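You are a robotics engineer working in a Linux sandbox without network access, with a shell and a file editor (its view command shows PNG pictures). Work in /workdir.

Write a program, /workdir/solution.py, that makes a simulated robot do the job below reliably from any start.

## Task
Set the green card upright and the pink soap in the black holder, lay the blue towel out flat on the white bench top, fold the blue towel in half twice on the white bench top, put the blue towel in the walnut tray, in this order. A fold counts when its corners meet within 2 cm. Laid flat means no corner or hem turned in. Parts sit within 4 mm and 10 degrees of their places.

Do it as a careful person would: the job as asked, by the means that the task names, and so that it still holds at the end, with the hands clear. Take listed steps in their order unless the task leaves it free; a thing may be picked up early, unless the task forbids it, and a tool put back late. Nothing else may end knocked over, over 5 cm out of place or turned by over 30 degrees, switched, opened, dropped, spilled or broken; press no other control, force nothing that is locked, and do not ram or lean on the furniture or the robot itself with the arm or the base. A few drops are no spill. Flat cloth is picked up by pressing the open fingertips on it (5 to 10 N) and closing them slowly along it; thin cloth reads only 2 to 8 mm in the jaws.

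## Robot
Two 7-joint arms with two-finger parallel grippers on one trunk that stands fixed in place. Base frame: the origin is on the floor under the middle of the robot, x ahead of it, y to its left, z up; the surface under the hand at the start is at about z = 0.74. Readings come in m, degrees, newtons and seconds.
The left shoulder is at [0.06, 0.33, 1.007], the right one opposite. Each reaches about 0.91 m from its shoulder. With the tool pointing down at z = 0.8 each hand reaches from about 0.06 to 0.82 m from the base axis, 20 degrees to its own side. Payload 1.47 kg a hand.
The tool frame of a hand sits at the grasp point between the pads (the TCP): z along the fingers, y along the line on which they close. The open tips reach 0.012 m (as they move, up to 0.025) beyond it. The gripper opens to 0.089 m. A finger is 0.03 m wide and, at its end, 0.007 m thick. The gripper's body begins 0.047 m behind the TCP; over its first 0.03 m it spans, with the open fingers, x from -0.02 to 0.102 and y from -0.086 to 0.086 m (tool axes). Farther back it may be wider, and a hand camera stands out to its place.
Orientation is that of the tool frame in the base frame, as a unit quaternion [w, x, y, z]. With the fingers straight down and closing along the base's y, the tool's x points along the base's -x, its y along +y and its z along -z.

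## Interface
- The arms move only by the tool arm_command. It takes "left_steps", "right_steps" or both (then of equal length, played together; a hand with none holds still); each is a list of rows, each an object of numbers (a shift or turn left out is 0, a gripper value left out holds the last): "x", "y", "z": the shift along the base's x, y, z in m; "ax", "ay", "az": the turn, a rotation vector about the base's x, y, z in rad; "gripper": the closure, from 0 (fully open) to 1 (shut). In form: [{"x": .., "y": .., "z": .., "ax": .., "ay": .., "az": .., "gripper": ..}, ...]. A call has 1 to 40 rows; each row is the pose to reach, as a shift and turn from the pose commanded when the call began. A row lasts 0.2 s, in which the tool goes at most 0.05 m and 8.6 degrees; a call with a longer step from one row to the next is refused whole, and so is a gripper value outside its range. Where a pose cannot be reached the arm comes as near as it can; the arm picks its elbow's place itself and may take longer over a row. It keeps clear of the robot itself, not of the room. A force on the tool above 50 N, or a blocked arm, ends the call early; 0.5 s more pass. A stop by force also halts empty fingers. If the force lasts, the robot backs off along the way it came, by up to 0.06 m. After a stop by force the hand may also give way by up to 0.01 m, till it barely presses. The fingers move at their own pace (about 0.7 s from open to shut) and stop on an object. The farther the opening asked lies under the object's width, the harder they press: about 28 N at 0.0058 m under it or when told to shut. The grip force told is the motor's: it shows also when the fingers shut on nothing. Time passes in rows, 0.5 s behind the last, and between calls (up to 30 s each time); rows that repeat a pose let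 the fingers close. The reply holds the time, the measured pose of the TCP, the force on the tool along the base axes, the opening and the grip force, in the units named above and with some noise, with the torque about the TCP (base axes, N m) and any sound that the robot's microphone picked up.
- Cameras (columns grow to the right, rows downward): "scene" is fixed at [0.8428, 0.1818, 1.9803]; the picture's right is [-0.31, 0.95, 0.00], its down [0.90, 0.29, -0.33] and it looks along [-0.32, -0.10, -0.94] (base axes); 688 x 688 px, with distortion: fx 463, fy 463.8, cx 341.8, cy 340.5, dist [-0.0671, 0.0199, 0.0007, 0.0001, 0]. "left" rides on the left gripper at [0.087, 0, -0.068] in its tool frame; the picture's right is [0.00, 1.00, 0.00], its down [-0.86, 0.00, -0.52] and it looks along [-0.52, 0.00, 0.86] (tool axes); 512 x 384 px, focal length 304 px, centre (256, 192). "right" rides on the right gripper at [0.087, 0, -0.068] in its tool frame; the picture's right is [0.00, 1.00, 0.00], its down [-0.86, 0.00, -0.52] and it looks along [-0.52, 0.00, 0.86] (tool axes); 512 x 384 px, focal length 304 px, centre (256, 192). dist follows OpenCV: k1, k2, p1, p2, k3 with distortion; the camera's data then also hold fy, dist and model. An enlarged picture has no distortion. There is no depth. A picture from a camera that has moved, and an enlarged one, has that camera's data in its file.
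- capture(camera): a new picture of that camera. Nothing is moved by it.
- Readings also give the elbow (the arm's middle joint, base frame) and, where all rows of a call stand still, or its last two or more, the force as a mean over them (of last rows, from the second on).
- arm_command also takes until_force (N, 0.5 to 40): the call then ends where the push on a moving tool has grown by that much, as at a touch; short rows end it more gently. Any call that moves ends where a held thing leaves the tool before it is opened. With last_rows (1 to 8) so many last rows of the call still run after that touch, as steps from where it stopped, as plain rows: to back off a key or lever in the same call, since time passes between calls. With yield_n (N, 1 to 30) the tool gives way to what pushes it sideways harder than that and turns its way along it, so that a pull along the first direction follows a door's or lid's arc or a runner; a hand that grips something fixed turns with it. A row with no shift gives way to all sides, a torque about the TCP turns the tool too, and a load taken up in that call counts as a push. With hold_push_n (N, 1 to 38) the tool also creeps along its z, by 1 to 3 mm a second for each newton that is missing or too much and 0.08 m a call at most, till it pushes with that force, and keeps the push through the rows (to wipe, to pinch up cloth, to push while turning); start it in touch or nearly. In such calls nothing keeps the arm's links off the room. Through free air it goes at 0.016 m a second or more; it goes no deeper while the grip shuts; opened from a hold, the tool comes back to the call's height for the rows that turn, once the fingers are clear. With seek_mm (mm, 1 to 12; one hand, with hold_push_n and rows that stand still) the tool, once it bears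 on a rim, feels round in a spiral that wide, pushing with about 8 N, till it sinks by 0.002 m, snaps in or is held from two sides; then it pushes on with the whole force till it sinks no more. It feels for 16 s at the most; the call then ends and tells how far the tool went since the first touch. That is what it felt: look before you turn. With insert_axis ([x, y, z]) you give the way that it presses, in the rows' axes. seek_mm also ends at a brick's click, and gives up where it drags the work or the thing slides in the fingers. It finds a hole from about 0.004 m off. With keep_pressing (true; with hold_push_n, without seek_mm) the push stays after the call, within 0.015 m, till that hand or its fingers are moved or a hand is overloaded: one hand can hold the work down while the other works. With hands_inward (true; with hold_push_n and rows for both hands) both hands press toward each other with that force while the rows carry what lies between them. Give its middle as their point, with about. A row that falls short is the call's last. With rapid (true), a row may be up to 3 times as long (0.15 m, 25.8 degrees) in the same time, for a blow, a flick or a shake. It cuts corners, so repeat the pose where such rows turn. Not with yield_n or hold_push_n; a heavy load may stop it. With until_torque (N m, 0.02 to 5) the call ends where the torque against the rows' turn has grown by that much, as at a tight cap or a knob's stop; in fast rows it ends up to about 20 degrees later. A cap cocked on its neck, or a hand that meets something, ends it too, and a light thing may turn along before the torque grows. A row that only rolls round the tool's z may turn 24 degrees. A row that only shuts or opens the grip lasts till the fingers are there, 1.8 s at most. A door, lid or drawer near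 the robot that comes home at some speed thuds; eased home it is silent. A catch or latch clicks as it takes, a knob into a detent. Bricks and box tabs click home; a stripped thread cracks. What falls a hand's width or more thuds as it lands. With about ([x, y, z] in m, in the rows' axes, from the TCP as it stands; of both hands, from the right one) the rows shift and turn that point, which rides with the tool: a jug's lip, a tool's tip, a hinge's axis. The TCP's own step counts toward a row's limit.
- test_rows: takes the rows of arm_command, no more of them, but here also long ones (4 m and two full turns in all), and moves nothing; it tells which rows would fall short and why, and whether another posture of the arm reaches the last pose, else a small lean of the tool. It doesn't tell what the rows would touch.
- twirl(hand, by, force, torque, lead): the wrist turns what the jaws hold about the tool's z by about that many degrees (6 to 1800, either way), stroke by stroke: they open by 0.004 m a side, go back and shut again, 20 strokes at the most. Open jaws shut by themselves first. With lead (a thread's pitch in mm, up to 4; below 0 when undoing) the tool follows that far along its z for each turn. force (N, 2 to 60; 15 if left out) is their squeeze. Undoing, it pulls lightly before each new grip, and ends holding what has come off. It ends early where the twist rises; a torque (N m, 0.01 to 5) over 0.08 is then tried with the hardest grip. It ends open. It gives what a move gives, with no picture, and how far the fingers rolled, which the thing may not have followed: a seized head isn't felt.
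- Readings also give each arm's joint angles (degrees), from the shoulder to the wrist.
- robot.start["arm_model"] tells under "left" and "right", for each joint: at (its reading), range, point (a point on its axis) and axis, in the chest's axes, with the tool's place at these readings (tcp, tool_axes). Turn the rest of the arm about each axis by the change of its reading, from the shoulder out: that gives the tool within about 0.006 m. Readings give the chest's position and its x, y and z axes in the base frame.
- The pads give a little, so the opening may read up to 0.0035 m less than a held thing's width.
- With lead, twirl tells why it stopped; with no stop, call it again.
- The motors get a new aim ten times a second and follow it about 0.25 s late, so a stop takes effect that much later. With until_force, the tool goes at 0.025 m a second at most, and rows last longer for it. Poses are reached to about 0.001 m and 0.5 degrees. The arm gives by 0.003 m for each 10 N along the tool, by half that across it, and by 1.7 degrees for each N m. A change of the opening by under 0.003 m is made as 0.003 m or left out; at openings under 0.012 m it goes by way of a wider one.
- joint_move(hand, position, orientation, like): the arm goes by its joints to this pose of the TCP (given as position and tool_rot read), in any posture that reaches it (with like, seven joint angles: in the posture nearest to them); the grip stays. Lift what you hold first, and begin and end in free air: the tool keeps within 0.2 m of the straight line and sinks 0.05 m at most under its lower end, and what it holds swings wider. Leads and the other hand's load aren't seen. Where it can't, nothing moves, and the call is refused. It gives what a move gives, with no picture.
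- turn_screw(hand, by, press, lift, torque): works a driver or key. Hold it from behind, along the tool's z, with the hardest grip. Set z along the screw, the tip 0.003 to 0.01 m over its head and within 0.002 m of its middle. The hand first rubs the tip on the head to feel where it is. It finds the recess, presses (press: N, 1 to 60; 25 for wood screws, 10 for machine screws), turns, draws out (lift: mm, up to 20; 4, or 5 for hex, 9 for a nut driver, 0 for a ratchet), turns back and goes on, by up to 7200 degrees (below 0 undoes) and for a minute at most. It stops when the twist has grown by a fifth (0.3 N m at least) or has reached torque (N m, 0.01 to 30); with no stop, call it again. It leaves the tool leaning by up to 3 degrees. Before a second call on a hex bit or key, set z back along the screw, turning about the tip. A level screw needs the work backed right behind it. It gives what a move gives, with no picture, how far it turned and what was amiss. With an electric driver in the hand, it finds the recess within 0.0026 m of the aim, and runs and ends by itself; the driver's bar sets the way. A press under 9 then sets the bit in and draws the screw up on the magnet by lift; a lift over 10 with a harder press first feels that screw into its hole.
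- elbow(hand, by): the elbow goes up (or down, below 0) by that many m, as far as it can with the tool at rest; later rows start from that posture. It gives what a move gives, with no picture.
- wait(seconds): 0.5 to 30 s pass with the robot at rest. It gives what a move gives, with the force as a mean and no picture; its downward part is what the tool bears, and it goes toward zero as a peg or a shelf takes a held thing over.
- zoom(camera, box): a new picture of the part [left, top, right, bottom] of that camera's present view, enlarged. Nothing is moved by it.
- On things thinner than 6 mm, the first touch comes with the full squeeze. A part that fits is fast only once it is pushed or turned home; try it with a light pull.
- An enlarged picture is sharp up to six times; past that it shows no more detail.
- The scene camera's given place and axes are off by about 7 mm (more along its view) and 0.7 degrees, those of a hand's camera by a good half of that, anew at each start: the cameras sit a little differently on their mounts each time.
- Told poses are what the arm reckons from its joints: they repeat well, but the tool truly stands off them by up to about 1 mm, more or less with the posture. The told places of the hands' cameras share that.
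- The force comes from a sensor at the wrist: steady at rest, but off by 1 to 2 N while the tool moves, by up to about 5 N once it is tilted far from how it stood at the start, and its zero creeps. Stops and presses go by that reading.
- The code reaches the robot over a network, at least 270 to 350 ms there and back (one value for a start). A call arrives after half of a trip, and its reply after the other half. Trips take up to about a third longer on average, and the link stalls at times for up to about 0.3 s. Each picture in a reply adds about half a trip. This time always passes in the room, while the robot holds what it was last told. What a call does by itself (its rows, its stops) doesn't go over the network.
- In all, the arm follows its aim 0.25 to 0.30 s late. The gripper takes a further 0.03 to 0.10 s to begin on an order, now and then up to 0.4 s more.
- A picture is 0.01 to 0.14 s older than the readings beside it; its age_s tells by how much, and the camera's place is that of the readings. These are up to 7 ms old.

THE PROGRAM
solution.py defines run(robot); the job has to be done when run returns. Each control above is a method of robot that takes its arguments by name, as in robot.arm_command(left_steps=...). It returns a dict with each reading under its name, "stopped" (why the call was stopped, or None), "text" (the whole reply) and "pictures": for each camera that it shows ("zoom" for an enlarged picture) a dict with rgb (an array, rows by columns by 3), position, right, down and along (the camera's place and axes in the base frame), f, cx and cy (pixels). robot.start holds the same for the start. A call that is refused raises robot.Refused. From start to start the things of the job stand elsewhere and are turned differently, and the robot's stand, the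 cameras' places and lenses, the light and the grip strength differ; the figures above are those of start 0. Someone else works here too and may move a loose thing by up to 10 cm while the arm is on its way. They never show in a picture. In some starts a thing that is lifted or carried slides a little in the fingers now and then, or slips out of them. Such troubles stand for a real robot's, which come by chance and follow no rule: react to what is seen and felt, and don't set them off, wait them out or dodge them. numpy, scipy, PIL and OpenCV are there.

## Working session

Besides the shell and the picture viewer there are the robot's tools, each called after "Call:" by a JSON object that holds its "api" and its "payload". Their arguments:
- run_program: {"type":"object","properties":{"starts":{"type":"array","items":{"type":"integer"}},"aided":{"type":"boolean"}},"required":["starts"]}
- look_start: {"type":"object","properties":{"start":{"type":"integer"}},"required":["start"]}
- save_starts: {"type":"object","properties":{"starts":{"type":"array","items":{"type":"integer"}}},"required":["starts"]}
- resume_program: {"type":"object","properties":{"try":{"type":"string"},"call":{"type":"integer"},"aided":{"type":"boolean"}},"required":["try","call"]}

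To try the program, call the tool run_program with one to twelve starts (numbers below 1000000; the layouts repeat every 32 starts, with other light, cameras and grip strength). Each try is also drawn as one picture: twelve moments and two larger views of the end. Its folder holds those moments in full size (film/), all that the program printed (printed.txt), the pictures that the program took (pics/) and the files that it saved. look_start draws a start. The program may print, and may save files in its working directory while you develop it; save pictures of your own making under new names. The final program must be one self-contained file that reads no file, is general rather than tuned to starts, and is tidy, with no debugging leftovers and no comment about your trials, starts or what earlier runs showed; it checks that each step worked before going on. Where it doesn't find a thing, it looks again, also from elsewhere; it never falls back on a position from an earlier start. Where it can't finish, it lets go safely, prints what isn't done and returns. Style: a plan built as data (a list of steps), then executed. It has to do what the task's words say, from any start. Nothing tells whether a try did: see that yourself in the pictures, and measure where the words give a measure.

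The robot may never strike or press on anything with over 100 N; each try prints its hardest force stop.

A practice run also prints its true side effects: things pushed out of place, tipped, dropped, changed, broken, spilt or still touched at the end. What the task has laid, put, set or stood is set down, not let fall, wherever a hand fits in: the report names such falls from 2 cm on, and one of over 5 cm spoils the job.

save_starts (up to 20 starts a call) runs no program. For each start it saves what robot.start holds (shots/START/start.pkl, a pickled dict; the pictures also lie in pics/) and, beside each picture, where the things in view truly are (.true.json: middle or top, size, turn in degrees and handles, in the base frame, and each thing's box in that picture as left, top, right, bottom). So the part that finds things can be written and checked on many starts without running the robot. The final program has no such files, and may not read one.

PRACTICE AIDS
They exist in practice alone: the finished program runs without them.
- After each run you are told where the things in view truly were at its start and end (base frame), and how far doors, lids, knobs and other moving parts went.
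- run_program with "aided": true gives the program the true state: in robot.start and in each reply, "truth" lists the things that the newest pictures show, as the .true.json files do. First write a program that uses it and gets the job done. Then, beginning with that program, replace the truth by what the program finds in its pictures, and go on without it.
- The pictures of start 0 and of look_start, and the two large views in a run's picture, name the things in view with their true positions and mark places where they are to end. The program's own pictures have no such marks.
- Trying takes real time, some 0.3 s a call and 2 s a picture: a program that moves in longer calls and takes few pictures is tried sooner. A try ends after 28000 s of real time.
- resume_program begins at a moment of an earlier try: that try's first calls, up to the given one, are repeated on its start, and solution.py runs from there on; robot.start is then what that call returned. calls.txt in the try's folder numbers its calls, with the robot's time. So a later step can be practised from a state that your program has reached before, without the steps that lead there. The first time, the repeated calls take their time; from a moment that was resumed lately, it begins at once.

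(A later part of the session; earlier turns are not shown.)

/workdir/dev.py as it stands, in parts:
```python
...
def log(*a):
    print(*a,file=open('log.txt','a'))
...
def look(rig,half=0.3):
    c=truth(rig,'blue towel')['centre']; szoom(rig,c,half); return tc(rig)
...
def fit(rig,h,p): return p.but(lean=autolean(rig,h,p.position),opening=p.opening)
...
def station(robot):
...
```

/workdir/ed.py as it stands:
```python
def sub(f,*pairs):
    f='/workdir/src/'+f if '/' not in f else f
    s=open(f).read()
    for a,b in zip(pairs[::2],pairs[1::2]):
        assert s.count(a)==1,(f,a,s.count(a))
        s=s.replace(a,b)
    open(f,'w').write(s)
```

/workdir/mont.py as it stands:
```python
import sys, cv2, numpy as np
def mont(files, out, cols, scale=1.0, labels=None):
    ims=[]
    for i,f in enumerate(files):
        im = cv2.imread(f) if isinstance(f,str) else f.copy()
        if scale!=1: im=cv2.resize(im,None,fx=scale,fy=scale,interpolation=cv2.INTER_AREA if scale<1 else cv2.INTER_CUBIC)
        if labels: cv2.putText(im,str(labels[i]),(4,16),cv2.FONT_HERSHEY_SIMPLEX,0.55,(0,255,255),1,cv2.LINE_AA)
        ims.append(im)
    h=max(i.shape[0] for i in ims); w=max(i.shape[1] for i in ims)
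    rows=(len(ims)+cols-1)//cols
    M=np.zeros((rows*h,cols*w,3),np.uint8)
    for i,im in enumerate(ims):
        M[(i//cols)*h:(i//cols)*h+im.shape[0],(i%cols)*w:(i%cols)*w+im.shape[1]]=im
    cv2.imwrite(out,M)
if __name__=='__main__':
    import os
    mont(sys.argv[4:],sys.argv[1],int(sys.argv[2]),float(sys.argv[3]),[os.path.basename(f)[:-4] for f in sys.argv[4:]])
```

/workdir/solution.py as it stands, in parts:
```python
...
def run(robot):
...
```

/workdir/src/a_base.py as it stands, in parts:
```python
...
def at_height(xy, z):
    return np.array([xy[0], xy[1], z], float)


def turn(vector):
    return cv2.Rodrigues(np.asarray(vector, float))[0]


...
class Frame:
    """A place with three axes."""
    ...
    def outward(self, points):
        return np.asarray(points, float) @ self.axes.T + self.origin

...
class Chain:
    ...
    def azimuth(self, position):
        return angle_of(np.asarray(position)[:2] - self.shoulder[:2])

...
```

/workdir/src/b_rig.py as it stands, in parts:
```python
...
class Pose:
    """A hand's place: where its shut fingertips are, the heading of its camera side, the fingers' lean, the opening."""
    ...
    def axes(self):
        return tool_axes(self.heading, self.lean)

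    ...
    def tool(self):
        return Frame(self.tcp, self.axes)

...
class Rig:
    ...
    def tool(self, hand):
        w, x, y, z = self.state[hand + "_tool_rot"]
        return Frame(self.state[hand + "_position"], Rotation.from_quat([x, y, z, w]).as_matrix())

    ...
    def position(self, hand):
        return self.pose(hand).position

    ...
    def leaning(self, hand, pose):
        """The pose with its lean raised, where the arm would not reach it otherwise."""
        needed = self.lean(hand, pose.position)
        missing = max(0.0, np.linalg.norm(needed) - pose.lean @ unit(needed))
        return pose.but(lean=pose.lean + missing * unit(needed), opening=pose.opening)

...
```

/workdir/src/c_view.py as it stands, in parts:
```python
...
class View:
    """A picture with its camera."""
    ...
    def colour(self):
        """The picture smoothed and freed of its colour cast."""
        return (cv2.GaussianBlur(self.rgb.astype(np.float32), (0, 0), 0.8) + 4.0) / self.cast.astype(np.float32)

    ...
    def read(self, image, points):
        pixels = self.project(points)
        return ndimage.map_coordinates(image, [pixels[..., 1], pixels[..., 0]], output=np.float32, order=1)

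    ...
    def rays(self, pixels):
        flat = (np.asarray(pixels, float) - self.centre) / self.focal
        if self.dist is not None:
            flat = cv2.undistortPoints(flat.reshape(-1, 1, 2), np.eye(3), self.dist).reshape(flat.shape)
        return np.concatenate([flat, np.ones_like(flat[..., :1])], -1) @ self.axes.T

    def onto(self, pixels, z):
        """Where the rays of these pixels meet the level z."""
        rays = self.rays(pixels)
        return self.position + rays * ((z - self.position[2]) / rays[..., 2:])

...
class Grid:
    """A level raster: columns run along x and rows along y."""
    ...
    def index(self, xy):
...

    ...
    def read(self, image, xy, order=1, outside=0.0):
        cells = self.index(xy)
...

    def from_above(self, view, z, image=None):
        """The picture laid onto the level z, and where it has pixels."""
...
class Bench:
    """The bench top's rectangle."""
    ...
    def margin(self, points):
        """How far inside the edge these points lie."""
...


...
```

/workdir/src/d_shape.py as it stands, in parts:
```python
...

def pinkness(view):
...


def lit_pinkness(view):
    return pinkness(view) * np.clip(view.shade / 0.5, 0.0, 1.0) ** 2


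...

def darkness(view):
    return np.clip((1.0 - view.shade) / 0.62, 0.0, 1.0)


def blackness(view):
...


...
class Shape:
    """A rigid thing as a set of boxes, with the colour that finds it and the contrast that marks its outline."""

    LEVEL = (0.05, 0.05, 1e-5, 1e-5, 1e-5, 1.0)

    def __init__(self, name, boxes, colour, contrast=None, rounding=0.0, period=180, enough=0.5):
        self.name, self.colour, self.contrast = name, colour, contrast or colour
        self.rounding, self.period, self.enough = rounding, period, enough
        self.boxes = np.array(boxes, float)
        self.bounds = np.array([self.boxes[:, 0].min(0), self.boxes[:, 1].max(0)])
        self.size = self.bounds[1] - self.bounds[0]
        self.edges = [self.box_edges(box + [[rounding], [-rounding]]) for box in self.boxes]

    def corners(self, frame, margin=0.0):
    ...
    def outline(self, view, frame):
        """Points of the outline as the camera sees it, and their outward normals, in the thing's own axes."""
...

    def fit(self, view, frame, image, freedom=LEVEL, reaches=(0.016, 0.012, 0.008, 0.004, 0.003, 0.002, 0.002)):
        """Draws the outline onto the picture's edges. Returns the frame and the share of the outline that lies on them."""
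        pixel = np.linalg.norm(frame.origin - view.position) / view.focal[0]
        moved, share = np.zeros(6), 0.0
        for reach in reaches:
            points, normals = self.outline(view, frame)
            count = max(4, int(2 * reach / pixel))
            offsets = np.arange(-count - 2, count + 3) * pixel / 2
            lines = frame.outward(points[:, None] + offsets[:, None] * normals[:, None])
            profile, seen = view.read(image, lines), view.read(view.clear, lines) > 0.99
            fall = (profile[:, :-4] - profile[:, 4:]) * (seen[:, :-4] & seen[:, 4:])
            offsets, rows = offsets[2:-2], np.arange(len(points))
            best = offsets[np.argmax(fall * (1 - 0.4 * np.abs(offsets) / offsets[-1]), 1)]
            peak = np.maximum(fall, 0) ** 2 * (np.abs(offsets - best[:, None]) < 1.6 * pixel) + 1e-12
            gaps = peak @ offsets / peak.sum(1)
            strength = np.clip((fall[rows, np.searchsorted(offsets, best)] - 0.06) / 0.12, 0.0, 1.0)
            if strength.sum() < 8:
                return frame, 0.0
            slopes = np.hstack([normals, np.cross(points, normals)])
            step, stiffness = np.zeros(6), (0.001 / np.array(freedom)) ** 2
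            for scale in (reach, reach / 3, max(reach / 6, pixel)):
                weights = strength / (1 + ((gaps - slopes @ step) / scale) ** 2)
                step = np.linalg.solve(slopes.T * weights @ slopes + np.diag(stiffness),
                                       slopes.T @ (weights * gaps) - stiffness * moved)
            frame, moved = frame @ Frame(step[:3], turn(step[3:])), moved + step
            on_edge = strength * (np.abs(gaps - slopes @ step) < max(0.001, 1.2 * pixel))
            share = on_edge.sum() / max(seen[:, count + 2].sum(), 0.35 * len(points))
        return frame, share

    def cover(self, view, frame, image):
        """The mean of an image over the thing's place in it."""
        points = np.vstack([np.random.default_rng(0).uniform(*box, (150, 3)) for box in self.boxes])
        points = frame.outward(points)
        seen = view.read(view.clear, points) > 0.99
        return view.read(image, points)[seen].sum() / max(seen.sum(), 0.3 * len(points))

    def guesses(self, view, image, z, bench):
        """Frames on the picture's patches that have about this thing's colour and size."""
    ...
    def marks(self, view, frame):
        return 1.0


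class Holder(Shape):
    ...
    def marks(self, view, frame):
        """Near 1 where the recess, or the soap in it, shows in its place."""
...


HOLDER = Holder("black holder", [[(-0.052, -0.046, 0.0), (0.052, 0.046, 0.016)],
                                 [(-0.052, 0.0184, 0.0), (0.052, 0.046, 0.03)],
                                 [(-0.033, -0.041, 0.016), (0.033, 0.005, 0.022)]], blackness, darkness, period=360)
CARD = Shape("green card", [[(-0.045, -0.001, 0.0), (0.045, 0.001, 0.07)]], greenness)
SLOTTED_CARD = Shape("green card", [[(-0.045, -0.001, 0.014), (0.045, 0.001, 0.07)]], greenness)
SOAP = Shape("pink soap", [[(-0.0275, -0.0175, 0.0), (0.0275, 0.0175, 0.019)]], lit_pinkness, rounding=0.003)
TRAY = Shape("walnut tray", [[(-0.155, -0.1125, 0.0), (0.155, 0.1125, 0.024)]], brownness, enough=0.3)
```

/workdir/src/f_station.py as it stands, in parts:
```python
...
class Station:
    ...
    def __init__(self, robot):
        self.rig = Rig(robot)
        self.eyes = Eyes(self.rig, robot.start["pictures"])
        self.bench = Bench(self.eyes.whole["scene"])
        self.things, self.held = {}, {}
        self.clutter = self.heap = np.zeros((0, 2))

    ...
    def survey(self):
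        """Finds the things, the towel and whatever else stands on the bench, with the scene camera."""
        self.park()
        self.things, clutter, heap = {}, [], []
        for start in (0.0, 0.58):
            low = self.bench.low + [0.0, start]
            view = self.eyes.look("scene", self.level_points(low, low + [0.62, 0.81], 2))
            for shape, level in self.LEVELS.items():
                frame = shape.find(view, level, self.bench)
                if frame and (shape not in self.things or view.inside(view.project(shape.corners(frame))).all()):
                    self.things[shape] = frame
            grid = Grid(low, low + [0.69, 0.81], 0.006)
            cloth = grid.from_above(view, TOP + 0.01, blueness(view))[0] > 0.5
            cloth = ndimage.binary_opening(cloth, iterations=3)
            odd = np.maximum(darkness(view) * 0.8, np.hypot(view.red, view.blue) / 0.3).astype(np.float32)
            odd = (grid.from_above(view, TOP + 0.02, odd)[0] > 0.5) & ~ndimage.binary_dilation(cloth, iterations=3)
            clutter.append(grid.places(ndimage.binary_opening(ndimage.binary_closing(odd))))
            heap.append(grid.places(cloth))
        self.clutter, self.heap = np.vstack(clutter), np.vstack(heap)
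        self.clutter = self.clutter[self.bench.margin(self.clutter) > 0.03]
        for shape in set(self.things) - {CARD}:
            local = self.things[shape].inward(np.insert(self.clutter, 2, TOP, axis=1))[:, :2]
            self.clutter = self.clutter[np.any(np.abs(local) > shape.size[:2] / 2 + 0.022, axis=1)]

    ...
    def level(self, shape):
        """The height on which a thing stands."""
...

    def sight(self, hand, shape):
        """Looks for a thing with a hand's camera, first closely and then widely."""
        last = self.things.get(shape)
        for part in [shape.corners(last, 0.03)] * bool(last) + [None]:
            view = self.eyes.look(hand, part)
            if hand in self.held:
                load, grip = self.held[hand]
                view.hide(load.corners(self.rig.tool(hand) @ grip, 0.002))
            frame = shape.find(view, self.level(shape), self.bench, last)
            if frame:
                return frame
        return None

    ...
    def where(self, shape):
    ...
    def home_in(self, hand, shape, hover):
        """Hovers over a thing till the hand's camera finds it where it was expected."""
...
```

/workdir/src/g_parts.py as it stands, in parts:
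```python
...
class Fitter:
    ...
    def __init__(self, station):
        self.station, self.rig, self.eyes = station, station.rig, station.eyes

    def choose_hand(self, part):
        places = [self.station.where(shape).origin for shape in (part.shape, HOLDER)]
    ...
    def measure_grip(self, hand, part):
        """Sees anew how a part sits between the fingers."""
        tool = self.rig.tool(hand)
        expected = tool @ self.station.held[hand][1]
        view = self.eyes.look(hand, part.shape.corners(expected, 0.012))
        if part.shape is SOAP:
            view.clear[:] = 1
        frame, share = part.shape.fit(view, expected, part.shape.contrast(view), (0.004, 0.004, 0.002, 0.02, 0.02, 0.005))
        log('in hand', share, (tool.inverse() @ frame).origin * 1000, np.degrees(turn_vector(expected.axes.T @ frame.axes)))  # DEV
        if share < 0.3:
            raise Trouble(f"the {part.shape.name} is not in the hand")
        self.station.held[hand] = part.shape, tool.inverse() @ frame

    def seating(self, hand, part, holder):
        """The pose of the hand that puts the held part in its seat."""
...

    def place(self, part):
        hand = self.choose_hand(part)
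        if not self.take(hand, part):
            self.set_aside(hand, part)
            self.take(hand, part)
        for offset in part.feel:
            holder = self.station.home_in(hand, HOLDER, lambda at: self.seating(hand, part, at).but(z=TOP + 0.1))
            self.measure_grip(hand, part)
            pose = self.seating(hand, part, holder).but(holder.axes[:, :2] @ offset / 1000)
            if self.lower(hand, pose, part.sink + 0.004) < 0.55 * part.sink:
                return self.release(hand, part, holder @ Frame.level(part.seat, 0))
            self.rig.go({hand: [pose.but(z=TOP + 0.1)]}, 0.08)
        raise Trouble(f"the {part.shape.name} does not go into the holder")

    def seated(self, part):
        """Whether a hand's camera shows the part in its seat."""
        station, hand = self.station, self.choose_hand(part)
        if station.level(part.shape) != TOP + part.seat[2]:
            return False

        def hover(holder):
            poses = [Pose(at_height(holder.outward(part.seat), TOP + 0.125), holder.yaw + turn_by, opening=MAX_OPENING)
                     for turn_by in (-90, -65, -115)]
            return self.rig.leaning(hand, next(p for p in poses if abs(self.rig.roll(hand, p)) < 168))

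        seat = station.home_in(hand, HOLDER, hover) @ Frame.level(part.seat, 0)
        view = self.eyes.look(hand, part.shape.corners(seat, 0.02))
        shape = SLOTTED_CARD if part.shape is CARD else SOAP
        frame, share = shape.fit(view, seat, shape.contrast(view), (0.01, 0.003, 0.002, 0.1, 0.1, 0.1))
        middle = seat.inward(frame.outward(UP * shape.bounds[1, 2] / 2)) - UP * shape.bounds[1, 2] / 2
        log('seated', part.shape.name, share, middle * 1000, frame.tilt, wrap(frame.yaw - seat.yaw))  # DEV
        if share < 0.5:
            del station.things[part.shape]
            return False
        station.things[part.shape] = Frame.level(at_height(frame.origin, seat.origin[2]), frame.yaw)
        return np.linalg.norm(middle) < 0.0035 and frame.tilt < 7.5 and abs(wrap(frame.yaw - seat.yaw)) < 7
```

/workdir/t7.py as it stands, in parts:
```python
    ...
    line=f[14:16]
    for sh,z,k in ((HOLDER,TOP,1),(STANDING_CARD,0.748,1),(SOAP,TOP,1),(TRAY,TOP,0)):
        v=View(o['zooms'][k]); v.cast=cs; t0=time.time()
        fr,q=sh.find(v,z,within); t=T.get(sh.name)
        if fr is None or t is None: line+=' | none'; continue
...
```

View /workdir/v/a.png

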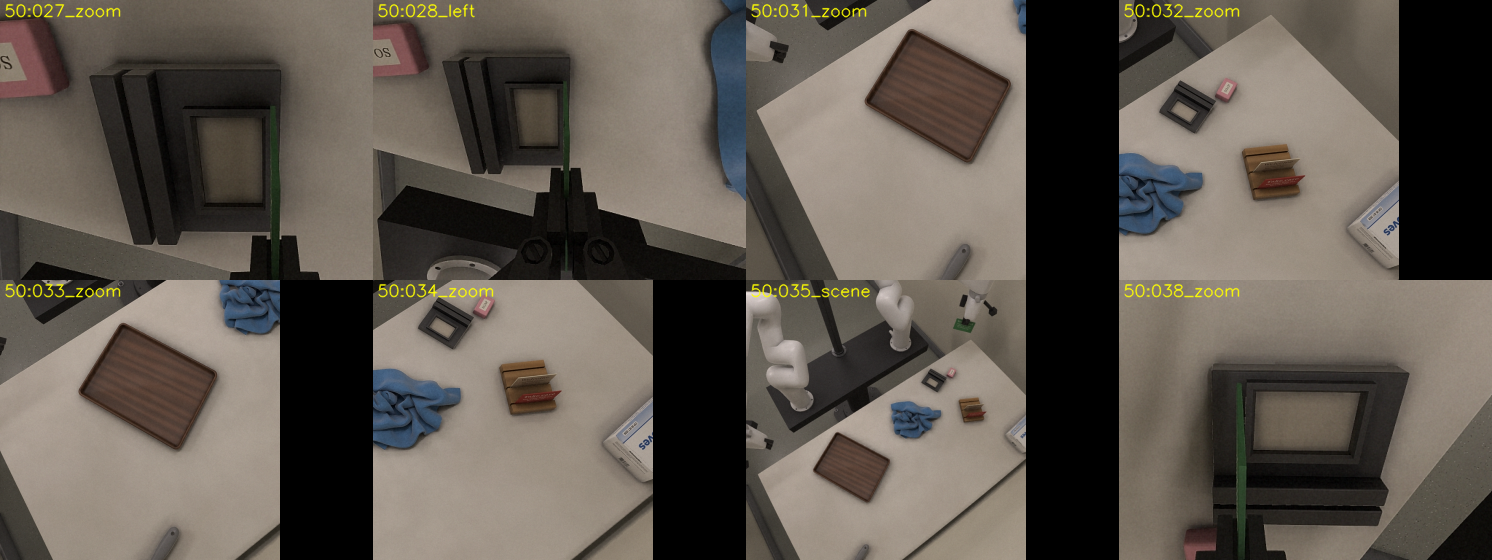

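```bash
cd /workdir && cat >> dev.py <<'E'
def load(run,n,cam=None):
    f=glob.glob(f'/workdir/runs/{run}/pics/{n:03d}_*.json'); f=[x for x in f if 'true' not in x][0]; p=json.load(open(f)); p['rgb']=cv2.imread(f[:-5]+'.png')[...,::-1]
    v=View(p); ck=sorted(glob.glob(f'/workdir/runs/{run}/ck_*.pkl')) or sorted(glob.glob(f'/workdir/runs/*_start{run.split("start")[1]}/ck_*.pkl'))
    if ck:
        d=pickle.load(open(ck[-1],'rb')); cam=cam or ('scene' if v.position[2]>1.6 else 'left'); v.cast=d['cast'][cam]
        v.position=v.position+(d['offset'][cam] if cam=='scene' else (v.axes@d['mount'][cam][1].T)@d['offset'][cam])
        v.bench=Bench.__new__(Bench); v.bench.low=d['low']
    return v
E
cat > t11.py <<'E'
exec(open('/workdir/dev.py').read())
from mont import *
ims=[]
for n in (6,32,27,38):
    v=load('044_start50',n); col,con=HOLDER.colour(v),HOLDER.contrast(v)
    for g in HOLDER.guesses(v,col,TOP,v.bench):
        f,s=HOLDER.fit(v,g,con); print(n,g.origin,round(g.yaw),'->',f.origin,round(f.yaw),round(s,2),round(HOLDER.cover(v,f,col),2),round(HOLDER.marks(v,f),2))
    ims+=[cv2.resize(cv2.cvtColor((x*255).astype(np.uint8),8),(400,int(400*x.shape[0]/x.shape[1]))) for x in (col,con)]
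mont(ims,'v/a.png',4)
E
python3 t11.py
```

```text
6 [0.2888 0.5826 0.74  ] 0 -> [0.2888 0.5826 0.74  ] 0 0.0 0.24 1.0
6 [0.2888 0.5826 0.74  ] 90 -> [0.2888 0.5826 0.74  ] 90 0.0 0.27 1.0
6 [0.2888 0.5826 0.74  ] -180 -> [0.2964 0.5826 0.74  ] 138 0.09 0.25 1.0
6 [0.2888 0.5826 0.74  ] -90 -> [0.2888 0.5826 0.74  ] -90 0.0 0.24 0.98
6 [0.3814 0.3495 0.74  ] 21 -> [0.3722 0.3326 0.74  ] 22 0.41 0.78 0.83
6 [0.3814 0.3495 0.74  ] 111 -> [0.375  0.3208 0.74  ] 107 0.49 0.87 0.87
6 [0.3814 0.3495 0.74  ] -159 -> [0.3793 0.3177 0.74  ] -159 0.68 0.88 0.67
6 [0.3814 0.3495 0.74  ] -69 -> [0.3857 0.3255 0.74  ] -67 0.46 0.81 0.89
6 [0.7008 0.6782 0.74  ] 90 -> [0.7008 0.6782 0.74  ] 90 0.0 0.3 1.0
6 [0.7008 0.6782 0.74  ] 180 -> [0.7008 0.6782 0.74  ] 180 0.0 0.25 0.96
6 [0.7008 0.6782 0.74  ] -90 -> [0.7008 0.6782 0.74  ] -90 0.0 0.2 1.0
6 [0.7008 0.6782 0.74  ] 0 -> [0.7008 0.6782 0.74  ] 0 0.0 0.26 1.0
6 [0.6376 0.3284 0.74  ] 14 -> [0.6447 0.3532 0.74  ] 53 0.34 0.02 0.83
6 [0.6376 0.3284 0.74  ] 104 -> [0.6474 0.3502 0.74  ] 90 0.22 0.05 0.79
6 [0.6376 0.3284 0.74  ] -166 -> [0.6307 0.3418 0.74  ] -167 0.1 0.1 0.85
6 [0.6376 0.3284 0.74  ] -76 -> [0.6453 0.3517 0.74  ] -90 0.24 0.08 0.8
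6 [0.8183 0.514  0.74  ] 4 -> [0.8029 0.4925 0.74  ] 6 0.24 0.16 1.0
6 [0.8183 0.514  0.74  ] 94 -> [0.809  0.5003 0.74  ] 94 0.2 0.14 1.0
6 [0.8183 0.514  0.74  ] -176 -> [0.8026 0.4952 0.74  ] -178 0.19 0.14 1.0
6 [0.8183 0.514  0.74  ] -86 -> [0.8068 0.5001 0.74  ] -86 0.27 0.13 1.0
6 [0.5549 0.1807 0.74  ] 87 -> [0.5537 0.1566 0.74  ] 71 0.25 0.15 1.0
6 [0.5549 0.1807 0.74  ] 177 -> [0.5575 0.1735 0.74  ] 147 0.19 0.13 1.0
6 [0.5549 0.1807 0.74  ] -93 -> [0.5539 0.1646 0.74  ] -111 0.21 0.14 0.9
6 [0.5549 0.1807 0.74  ] -3 -> [0.5681 0.1679 0.74  ] -20 0.08 0.15 0.9
6 [0.5783 0.0695 0.74  ] 79 -> [0.58   0.0579 0.74  ] 72 0.12 0.09 1.0
6 [0.5783 0.0695 0.74  ] 169 -> [0.587  0.0697 0.74  ] -176 0.14 0.1 1.0
6 [0.5783 0.0695 0.74  ] -101 -> [0.5755 0.0544 0.74  ] -110 0.11 0.07 1.0
6 [0.5783 0.0695 0.74  ] -11 -> [0.5816 0.0584 0.74  ] -15 0.13 0.11 1.0
6 [0.8961 0.4211 0.74  ] 15 -> [0.8906 0.3979 0.74  ] 9 0.2 0.24 1.0
6 [0.8961 0.4211 0.74  ] 105 -> [0.8947 0.4039 0.74  ] 94 0.14 0.27 1.0
6 [0.8961 0.4211 0.74  ] -165 -> [0.8908 0.4067 0.74  ] -170 0.14 0.23 1.0
6 [0.8961 0.4211 0.74  ] -75 -> [0.8897 0.4019 0.74  ] -76 0.1 0.22 1.0
6 [ 0.4296 -0.2137  0.74  ] 27 -> [ 0.44   -0.1929  0.74  ] -7 0.04 0.03 1.0
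6 [ 0.4296 -0.2137  0.74  ] 117 -> [ 0.4296 -0.2137  0.74  ] 117 0.0 0.05 1.0
6 [ 0.4296 -0.2137  0.74  ] -153 -> [ 0.4394 -0.1926  0.74  ] 172 0.05 0.05 1.0
6 [ 0.4296 -0.2137  0.74  ] -63 -> [ 0.4296 -0.2137  0.74  ] -63 0.0 0.03 1.0
32 [0.3803 0.3511 0.74  ] 20 -> [0.3727 0.3319 0.74  ] 23 0.32 0.78 0.86
32 [0.3803 0.3511 0.74  ] 110 -> [0.3856 0.3261 0.74  ] 109 0.43 0.87 0.8
32 [0.3803 0.3511 0.74  ] -160 -> [0.3766 0.3253 0.74  ] -156 0.38 0.86 0.55
32 [0.3803 0.3511 0.74  ] -70 -> [0.3841 0.3242 0.74  ] -66 0.43 0.82 0.88
32 [0.6927 0.6781 0.74  ] 90 -> [0.6927 0.6781 0.74  ] 90 0.0 0.31 1.0
32 [0.6927 0.6781 0.74  ] 180 -> [0.6927 0.6781 0.74  ] 180 0.0 0.26 0.96
32 [0.6927 0.6781 0.74  ] -90 -> [0.6927 0.6781 0.74  ] -90 0.0 0.21 1.0
32 [0.6927 0.6781 0.74  ] 0 -> [0.6927 0.6781 0.74  ] 0 0.0 0.27 1.0
32 [0.6391 0.3283 0.74  ] 15 -> [0.6318 0.3415 0.74  ] 25 0.12 0.03 0.86
32 [0.6391 0.3283 0.74  ] 105 -> [0.6472 0.3489 0.74  ] 93 0.16 0.05 0.8
32 [0.6391 0.3283 0.74  ] -165 -> [0.6308 0.3469 0.74  ] -174 0.09 0.1 0.83
32 [0.6391 0.3283 0.74  ] -75 -> [0.6422 0.3461 0.74  ] -99 0.15 0.08 0.82
32 [0.8187 0.5108 0.74  ] 4 -> [0.8016 0.5044 0.74  ] 6 0.26 0.15 1.0
32 [0.8187 0.5108 0.74  ] 94 -> [0.8078 0.5121 0.74  ] 94 0.21 0.14 1.0
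32 [0.8187 0.5108 0.74  ] -176 -> [0.802 0.506 0.74 ] -176 0.18 0.14 1.0
32 [0.8187 0.5108 0.74  ] -86 -> [0.8056 0.5115 0.74  ] -85 0.26 0.13 1.0
32 [0.5547 0.1849 0.74  ] 90 -> [0.5631 0.1803 0.74  ] 63 0.1 0.15 1.0
32 [0.5547 0.1849 0.74  ] 180 -> [0.5659 0.1882 0.74  ] 170 0.07 0.15 1.0
32 [0.5547 0.1849 0.74  ] -90 -> [0.5544 0.1739 0.74  ] -107 0.16 0.15 0.95
32 [0.5547 0.1849 0.74  ] 0 -> [0.5707 0.1701 0.74  ] -19 0.05 0.17 0.87
32 [0.577  0.0701 0.74  ] 80 -> [0.5774 0.0484 0.74  ] 70 0.12 0.08 1.0
32 [0.577  0.0701 0.74  ] 170 -> [0.5857 0.0621 0.74  ] 172 0.07 0.12 1.0
32 [0.577  0.0701 0.74  ] -100 -> [0.5733 0.0516 0.74  ] -109 0.13 0.07 1.0
32 [0.577  0.0701 0.74  ] -10 -> [0.5792 0.0523 0.74  ] -16 0.14 0.1 1.0
32 [0.8962 0.4208 0.74  ] 15 -> [0.89   0.3979 0.74  ] 9 0.25 0.24 1.0
32 [0.8962 0.4208 0.74  ] 105 -> [0.8947 0.4036 0.74  ] 95 0.17 0.26 1.0
32 [0.8962 0.4208 0.74  ] -165 -> [0.8899 0.4065 0.74  ] -171 0.15 0.22 1.0
32 [0.8962 0.4208 0.74  ] -75 -> [0.8891 0.4014 0.74  ] -76 0.1 0.22 1.0
27 [0.3974 0.4163 0.74  ] 88 -> [0.4077 0.4269 0.74  ] 88 0.0 0.35 0.79
27 [0.3974 0.4163 0.74  ] 178 -> [0.3974 0.4163 0.74  ] 178 0.0 0.4 0.97
27 [0.3974 0.4163 0.74  ] -92 -> [0.4095 0.4249 0.74  ] -104 0.0 0.32 1.0
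27 [0.3974 0.4163 0.74  ] -2 -> [0.3974 0.4163 0.74  ] -2 0.0 0.39 1.0
38 [0.3764 0.3496 0.74  ] 21 -> [0.374  0.3305 0.74  ] 21 0.5 0.76 1.0
38 [0.3764 0.3496 0.74  ] 111 -> [0.3727 0.3368 0.74  ] 111 0.37 0.81 0.83
38 [0.3764 0.3496 0.74  ] -159 -> [0.3754 0.3314 0.74  ] -159 0.46 0.83 0.58
38 [0.3764 0.3496 0.74  ] -69 -> [0.3787 0.3382 0.74  ] -68 0.36 0.75 0.87
38 [0.2895 0.3355 0.74  ] 90 -> [0.2977 0.305  0.74  ] 110 0.26 0.45 1.0
38 [0.2895 0.3355 0.74  ] 180 -> [0.3015 0.3272 0.74  ] 171 0.06 0.51 0.76
38 [0.2895 0.3355 0.74  ] -90 -> [0.2966 0.3092 0.74  ] -71 0.26 0.58 0.97
38 [0.2895 0.3355 0.74  ] 0 -> [0.2983 0.319  0.74  ] -5 0.05 0.55 1.0
```

View /workdir/v/a.png

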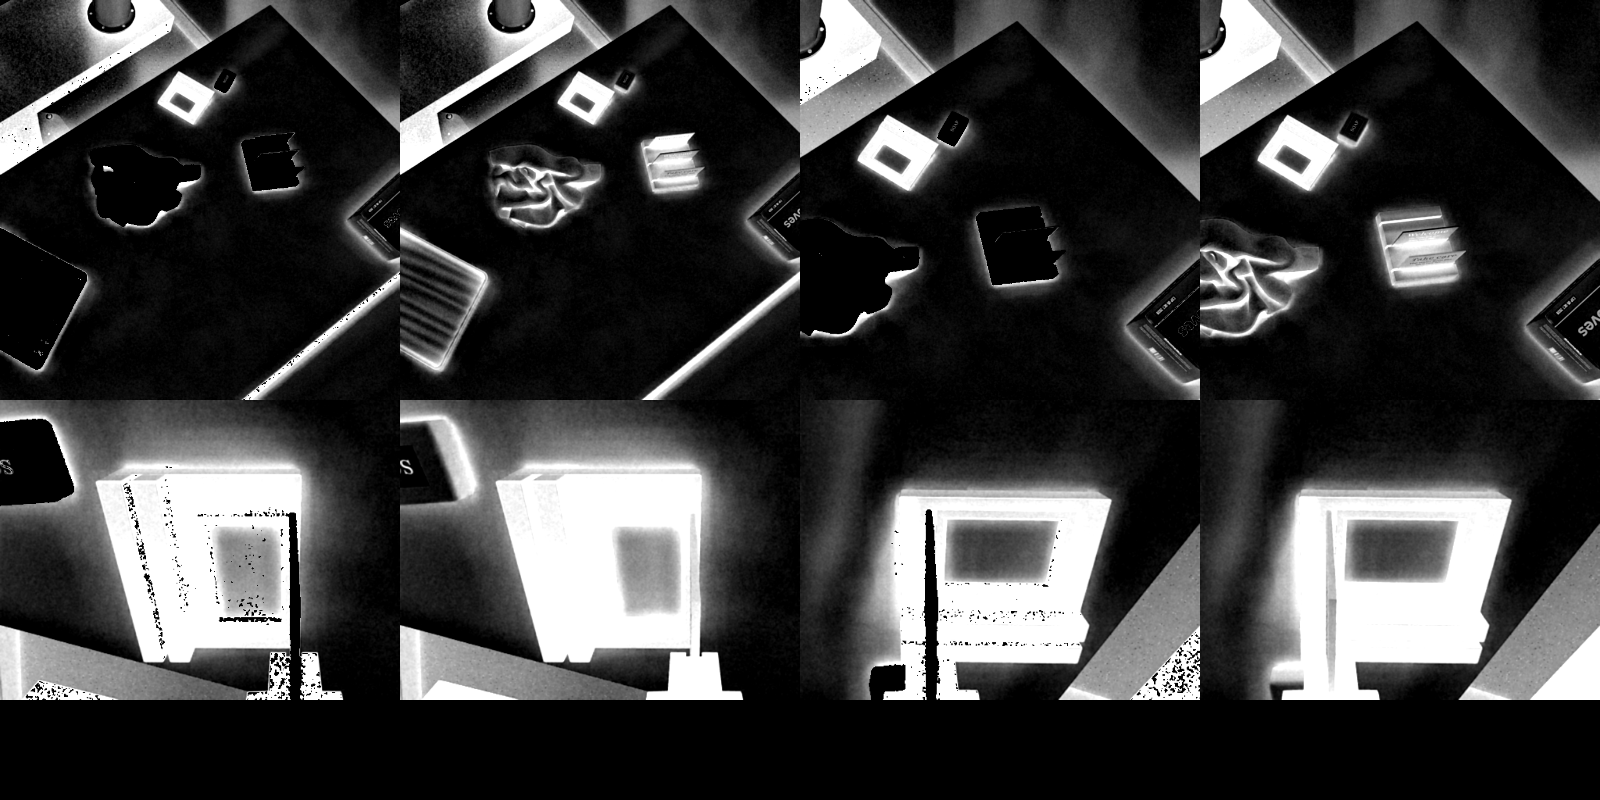

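```bash
cd /workdir && python3 - <<'E'
from ed import sub
s=open('src/d_shape.py').read()
a=s.index("    def cover(self"); b=s.index("HOLDER = Holder(")
s=s[:a]+'''    def likeness(self, view, frame, colour):
        """How well the picture's colours suit the thing in that place, up to 1."""
        points = frame.outward(np.random.default_rng(0).uniform(*self.bounds, (200, 3)))
        seen = view.read(view.clear, points) > 0.99
        return min(1.0, view.read(colour, points)[seen].sum() / max(seen.sum(), 60) / 0.4)

    def guesses(self, view, colour, z, bench):
        """Frames on the picture's patches that have about this thing's colour and size."""
        labels = cv2.connectedComponents(cv2.dilate(((colour > 0.5) * view.clear).astype(np.uint8), None))[1]
        for label, part in enumerate(ndimage.find_objects(labels), 1):
            pixels = np.argwhere(labels[part] == label)[:, ::-1] + [part[1].start, part[0].start]
            if len(pixels) < 30:
                continue
            places = view.onto(pixels, z + self.bounds[:, 2].mean())[:, :2]
            places = places[(bench.margin(places) > 0.008) & (view.rays(pixels)[:, 2] < 0)]
            if len(places) < 30:
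                continue
            middle, sides, angle = cv2.minAreaRect(places.astype(np.float32))
            if 0.5 < max(sides) / self.size.max() < 1.9:
                yield from (Frame.level(at_height(middle, z), angle + yaw) for yaw in (0, 90))

    def find(self, view, z, bench, last=None):
        """The thing's frame where it shows in the picture, standing on the level z, or None."""
        colour = self.colour(view)
        guesses = [Frame.level(at_height(last.origin, z), last.yaw)] if last else []
        best, best_share = None, self.enough
        for guess in guesses + list(self.guesses(view, colour, z, bench)):
            frame, share = self.fit(view, guess, colour)
            share *= self.likeness(view, frame, colour)
            if share > best_share and bench.margin(frame.origin) > 0.02:
                best, best_share = frame, share
        return best


class Holder(Shape):
    """A dark plate with a slot between two bars, and a pale recess with a rim."""

    SLOT = np.array([0.0, 0.0322, 0.016])
    RECESS = np.array([0.0, -0.018, 0.016])
    REACHES = (0.008, 0.006, 0.004, 0.003, 0.002, 0.002)

    def pattern(self, xy):
        """1 where the holder is dark from above, 0 in the recess and around it."""
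        plate, recess = np.abs(xy) < self.size[:2] / 2, np.abs(xy - self.RECESS[:2]) < [0.028, 0.018]
        return (plate.all(-1) & ~recess.all(-1)).astype(np.float32)

    def likeness(self, view, frame, colour):
        xy = np.array(list(product(np.arange(-0.064, 0.066, 0.004), np.arange(-0.058, 0.06, 0.004))))
        points = frame.outward(np.insert(xy, 2, 0.018, axis=1))
        seen = view.read(view.clear, points) > 0.99
        if seen.mean() < 0.3:
            return 0.0
        return min(1.0, np.corrcoef(self.pattern(xy[seen]), view.read(colour, points[seen]))[0, 1] / 0.75) ** 3

    def guesses(self, view, colour, z, bench):
        grid = Grid(bench.low - 0.05, bench.high + 0.05, 0.003)
        laid, seen = grid.from_above(view, z + 0.018, np.where(view.clear, colour, np.float32(0.5)))
        laid = np.where(seen & (bench.margin(grid.places(seen | True)) > 0).reshape(grid.shape), laid, 0.2)
        square = np.dstack(np.meshgrid(*[np.arange(-23, 24) * grid.cell] * 2))
        peaks = []
        for yaw in range(0, 360, 10):
            template = self.pattern(square @ turn(UP * math.radians(yaw))[:2, :2])
            match = cv2.matchTemplate(laid.astype(np.float32), template, cv2.TM_CCOEFF)
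            match *= np.maximum(cv2.matchTemplate(laid.astype(np.float32), template, cv2.TM_CCOEFF_NORMED), 0)
            _, score, _, cell = cv2.minMaxLoc(match)
            peaks.append((score, yaw, cell))
        return [Frame.level(at_height(grid.place(np.add(cell, 23)), z), yaw) for _, yaw, cell in sorted(peaks)[-4:]]


'''+s[b:]
open('src/d_shape.py','w').write(s)
sub('d_shape.py','''    return np.clip((1.0 - view.shade) / 0.62, 0.0, 1.0)


def blackness(view):
    return darkness(view) * (np.abs(view.red) < 0.14) * (view.blue > -0.12)
''','''    return np.clip(1.3 * (1.0 - view.shade), 0.0, None)
''','''def pinkness(view):
    return np.clip(np.minimum(view.red / 0.3, (view.blue + 0.07) / 0.12), 0.0, 1.0) * (view.red < 0.7)


def lit_pinkness(view):
    return pinkness(view) * np.clip(view.shade / 0.5, 0.0, 1.0) ** 2
''','''def pinkness(view):
    hue = np.clip(np.minimum(view.red / 0.3, (view.blue + 0.07) / 0.12), 0.0, 1.0) * (view.red < 0.7)
    return hue * np.clip(view.shade / 0.45, 0.0, 1.0) ** 2
''','lit_pinkness, rounding','pinkness, rounding','blackness, darkness, period=360','darkness, period=360, enough=0.3',
'colour, contrast=None, rounding','colour, rounding','self.name, self.colour, self.contrast = name, colour, contrast or colour','self.name, self.colour = name, colour',
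', with the colour that finds it and the contrast that marks its outline.',', with the colour that sets it off.',
'''freedom=LEVEL, reaches=(0.016, 0.012, 0.008, 0.004, 0.003, 0.002, 0.002)):''','freedom=LEVEL):','for reach in reaches:','for reach in self.REACHES:',
'''1e-5, 1.0)
''','''1e-5, 1.0)
    REACHES = (0.016, 0.012, 0.008, 0.004, 0.003, 0.002, 0.002)
''',
'''SOAP = Shape("pink soap"''','''SUNK_SOAP = Shape("pink soap", [[(-0.0275, -0.0175, 0.002), (0.0275, 0.0175, 0.019)]], pinkness, rounding=0.003)
SOAP = Shape("pink soap"''')
sub('g_parts.py','part.shape.contrast(view)','part.shape.colour(view)','''shape = SLOTTED_CARD if part.shape is CARD else SOAP
        frame, share = shape.fit(view, seat, shape.contrast(view), (0.01, 0.003, 0.002, 0.1, 0.1, 0.1))''','''shape, play = (SLOTTED_CARD, 0.02) if part.shape is CARD else (SUNK_SOAP, 0.003)
        frame, share = shape.fit(view, seat, shape.colour(view), (0.01, 0.003, 0.002, play, 0.03, 0.1))''',
'''    def place(self, part):
        hand = self.choose_hand(part)
''','''    def true_up(self, hand):
        """Corrects the hand camera's place by what two opposite views of the holder disagree in."""
        for _ in range(3):
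            frames, tools = [], []
            for roll in (-80, 80) if self.rig.roll(hand, self.rig.pose(hand)) < 0 else (80, -80):
                def hover(at):
                    heading = self.rig.chain[hand].azimuth(at.origin) + roll
                    return self.rig.leaning(hand, Pose(at_height(at.origin, TOP + 0.11), heading, opening=MAX_OPENING))

                holder = self.station.home_in(hand, HOLDER, hover)
                view = self.station.last_view
                frames.append(HOLDER.fit(view, holder, darkness(view), (0.05, 0.05, 0.05, 1e-5, 1e-5, 1.0))[0])
                tools.append(self.rig.tool(hand).axes)
            rows = np.vstack([(tools[0] - tools[1])[:2], tools[0][2] + tools[1][2], [0.0, 10.0, 0.0]])
            gaps = np.r_[(frames[1].origin - frames[0].origin)[:2], 2 * TOP - frames[0].origin[2] - frames[1].origin[2], 0.0]
            offset = np.linalg.lstsq(rows, gaps, rcond=None)[0]
            log('true up', offset * 1000, (rows @ offset - gaps) * 1000)  # DEV
            if np.linalg.norm(offset) < 0.006 and np.abs(rows @ offset - gaps).max() < 0.003:
                self.eyes.offset[hand] = self.eyes.offset[hand] + offset
                self.trued.add(hand)
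                return

    def place(self, part):
        hand = self.choose_hand(part)
        if hand not in self.trued:
            self.true_up(hand)
''','''station, station.rig, station.eyes
''','''station, station.rig, station.eyes
        self.trued = set()
''',
'''            pose = self.seating(hand, part, holder).but(''','''            dev_parts(self, hand, part, holder)  # DEV
            pose = self.seating(hand, part, holder).but(''')
sub('f_station.py','view = self.eyes.look(hand, part)\n','view = self.last_view = self.eyes.look(hand, part)\n','self.things, self.held = {}, {}','self.things, self.held, self.last_view = {}, {}, None','darkness(view) * 0.8','darkness(view)')
E
cat >> dev.py <<'E'
def dev_parts(F,hand,part,holder):
    T={t['name']:t for t in F.rig.state.get('truth') or []}; tool=F.rig.tool(hand); g=F.station.held[hand][1]
    if part.shape.name in T and HOLDER.name in T:
        log('   err(tool axes) held',((tool@g).outward(UP*part.shape.size[2]/2)-T[part.shape.name]['centre'])@tool.axes*1000,'holder',(holder.origin+UP*0.015-T[HOLDER.name]['centre'])@tool.axes*1000)
E
cat > t11.py <<'E'
exec(open('/workdir/dev.py').read())
for n in (6,32,27,28,38):
    v=load('044_start50',n); col=HOLDER.colour(v); t0=time.time()
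    for g in HOLDER.guesses(v,col,TOP,v.bench):
        f,s=HOLDER.fit(v,g,col); print(n,g.origin,round(g.yaw),'->',f.origin,round(f.yaw),round(s,2),round(HOLDER.likeness(v,f,col),2),round(time.time()-t0,1))
E
python3 t11.py; sed -i 's/    within=.*/    within=Bench(View(o["scene"]))/' t7.py; python3 - <<'E'
s=open('/workdir/t7.py').read()
s=s.replace("STANDING_CARD","CARD").replace("fr,q=sh.find(v,z,within)","fr=sh.find(v,z,within); q=fr and sh.fit(v,fr,sh.colour(v))[1]*sh.likeness(v,fr,sh.colour(v))")
open('/workdir/t7.py','w').write(s)
E
python3 t7.py
```

```text
6 [0.3843 0.3159 0.74  ] 0 -> [0.3787 0.3172 0.74  ] 21 0.94 0.92 0.1
6 [0.3813 0.3159 0.74  ] 10 -> [0.3782 0.317  0.74  ] 21 0.95 0.84 0.1
6 [0.3783 0.3159 0.74  ] 30 -> [0.3782 0.317  0.74  ] 21 0.96 0.84 0.2
6 [0.3813 0.3159 0.74  ] 20 -> [0.3782 0.317  0.74  ] 21 0.96 0.84 0.2
32 [0.3843 0.3159 0.74  ] 0 -> [0.3794 0.3174 0.74  ] 20 0.71 1.0 0.1
32 [0.3813 0.3159 0.74  ] 10 -> [0.3784 0.3171 0.74  ] 21 0.75 0.88 0.1
32 [0.3783 0.3159 0.74  ] 30 -> [0.3784 0.3171 0.74  ] 21 0.75 0.88 0.2
32 [0.3783 0.3159 0.74  ] 20 -> [0.3784 0.3171 0.74  ] 21 0.75 0.88 0.2
27 [0.3753 0.3309 0.74  ] 40 -> [0.3726 0.3249 0.74  ] 21 0.66 0.62 0.1
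27 [0.3783 0.3279 0.74  ] 10 -> [0.3726 0.3249 0.74  ] 21 0.66 0.62 0.1
27 [0.3753 0.3309 0.74  ] 30 -> [0.3726 0.3249 0.74  ] 21 0.66 0.62 0.2
27 [0.3783 0.3279 0.74  ] 20 -> [0.3726 0.3249 0.74  ] 21 0.66 0.62 0.2
28 [0.3753 0.3309 0.74  ] 40 -> [0.3729 0.3249 0.74  ] 21 0.65 0.66 0.1
28 [0.3783 0.3279 0.74  ] 10 -> [0.3729 0.3249 0.74  ] 21 0.65 0.66 0.2
28 [0.3753 0.3309 0.74  ] 30 -> [0.3729 0.3249 0.74  ] 21 0.65 0.66 0.2
28 [0.3783 0.3279 0.74  ] 20 -> [0.3729 0.3249 0.74  ] 21 0.65 0.66 0.2
38 [0.3753 0.3309 0.74  ] 40 -> [0.3739 0.3307 0.74  ] 21 0.62 0.55 0.2
38 [0.3783 0.3279 0.74  ] 10 -> [0.3739 0.3307 0.74  ] 21 0.62 0.55 0.2
38 [0.3753 0.3279 0.74  ] 30 -> [0.3739 0.3307 0.74  ] 21 0.62 0.55 0.2
38 [0.3753 0.3279 0.74  ] 20 -> [0.3739 0.3307 0.74  ] 21 0.62 0.55 0.2
32 | [ 13. -10.] 0.2 q0.86 t0.2 | [10. -7.] 1.8 q0.76 t0.0 | [14. -8.] 0.8 q1.00 t0.0 | [14. -3.] 0.4 q0.72 t0.0
33 | [ 2. -5.] -0.7 q0.99 t0.2 | [ 3. -4.] -0.3 q0.95 t0.0 | [ 4. -6.] -0.2 q1.00 t0.1 | [-1. -8.] -0.4 q0.80 t0.0
34 | [-1. -3.] -0.3 q0.93 t0.2 | [-4. -2.] 0.1 q0.94 t0.0 | [-3. -3.] -0.6 q1.00 t0.1 | [-8. -3.] -0.7 q0.72 t0.0
37 | [15. 12.] 0.3 q0.94 t0.2 | [15. 12.] 1.0 q0.68 t0.0 | [14. 12.] 0.3 q1.00 t0.1 | [15. 13.] -0.3 q0.88 t0.0
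40 | [-6. 12.] 0.6 q0.88 t0.2 | [-6. 13.] -0.2 q0.82 t0.0 | [-7.  9.] 0.5 q1.00 t0.1 | [-7. 12.] 0.2 q0.47 t0.0
41 | [ 26. -19.] -0.7 q0.77 t0.2 | [ 24. -14.] 0.8 q0.88 t0.0 | [ 23. -22.] -0.5 q1.00 t0.0 | [ 18. -19.] -0.3 q0.65 t0.0
55 | [ 3. -3.] -0.5 q0.95 t0.2 | [ 4. -4.] -0.6 q0.93 t0.0 | [ 2. -5.] -0.9 q1.00 t0.1 | [-3. -1.] -0.3 q0.46 t0.0
56 | [ 25. -17.] 0.1 q0.89 t0.2 | [ 23. -17.] -1.2 q0.90 t0.0 | [ 25. -18.] 0.2 q1.00 t0.0 | [ 19. -17.] -1.0 q0.92 t0.0
57 | [-19.   3.] -0.1 q0.97 t0.2 | [-18.   7.] 0.4 q0.92 t0.0 | [-18.   4.] 0.5 q1.00 t0.1 | [-15.   7.] 0.1 q0.81 t0.0
58 | [ 2. -9.] -0.2 q1.00 t0.2 | [ 6. -5.] 0.7 q0.66 t0.0 | [ 2. -9.] 0.6 q1.00 t0.1 | [  5. -10.] -0.1 q0.92 t0.0
61 | [ 4. -2.] 0.1 q0.99 t0.2 | [ 5. -3.] -0.6 q0.97 t0.0 | [ 4. -3.] -0.1 q1.00 t0.1 | [ 3. -4.] -0.1 q0.65 t0.0
62 | [28. -7.] -0.4 q0.86 t0.2 | [23. -9.] -0.6 q0.89 t0.0 | [24. -8.] 0.6 q1.00 t0.1 | [ 18. -15.] -0.5 q0.90 t0.0
```

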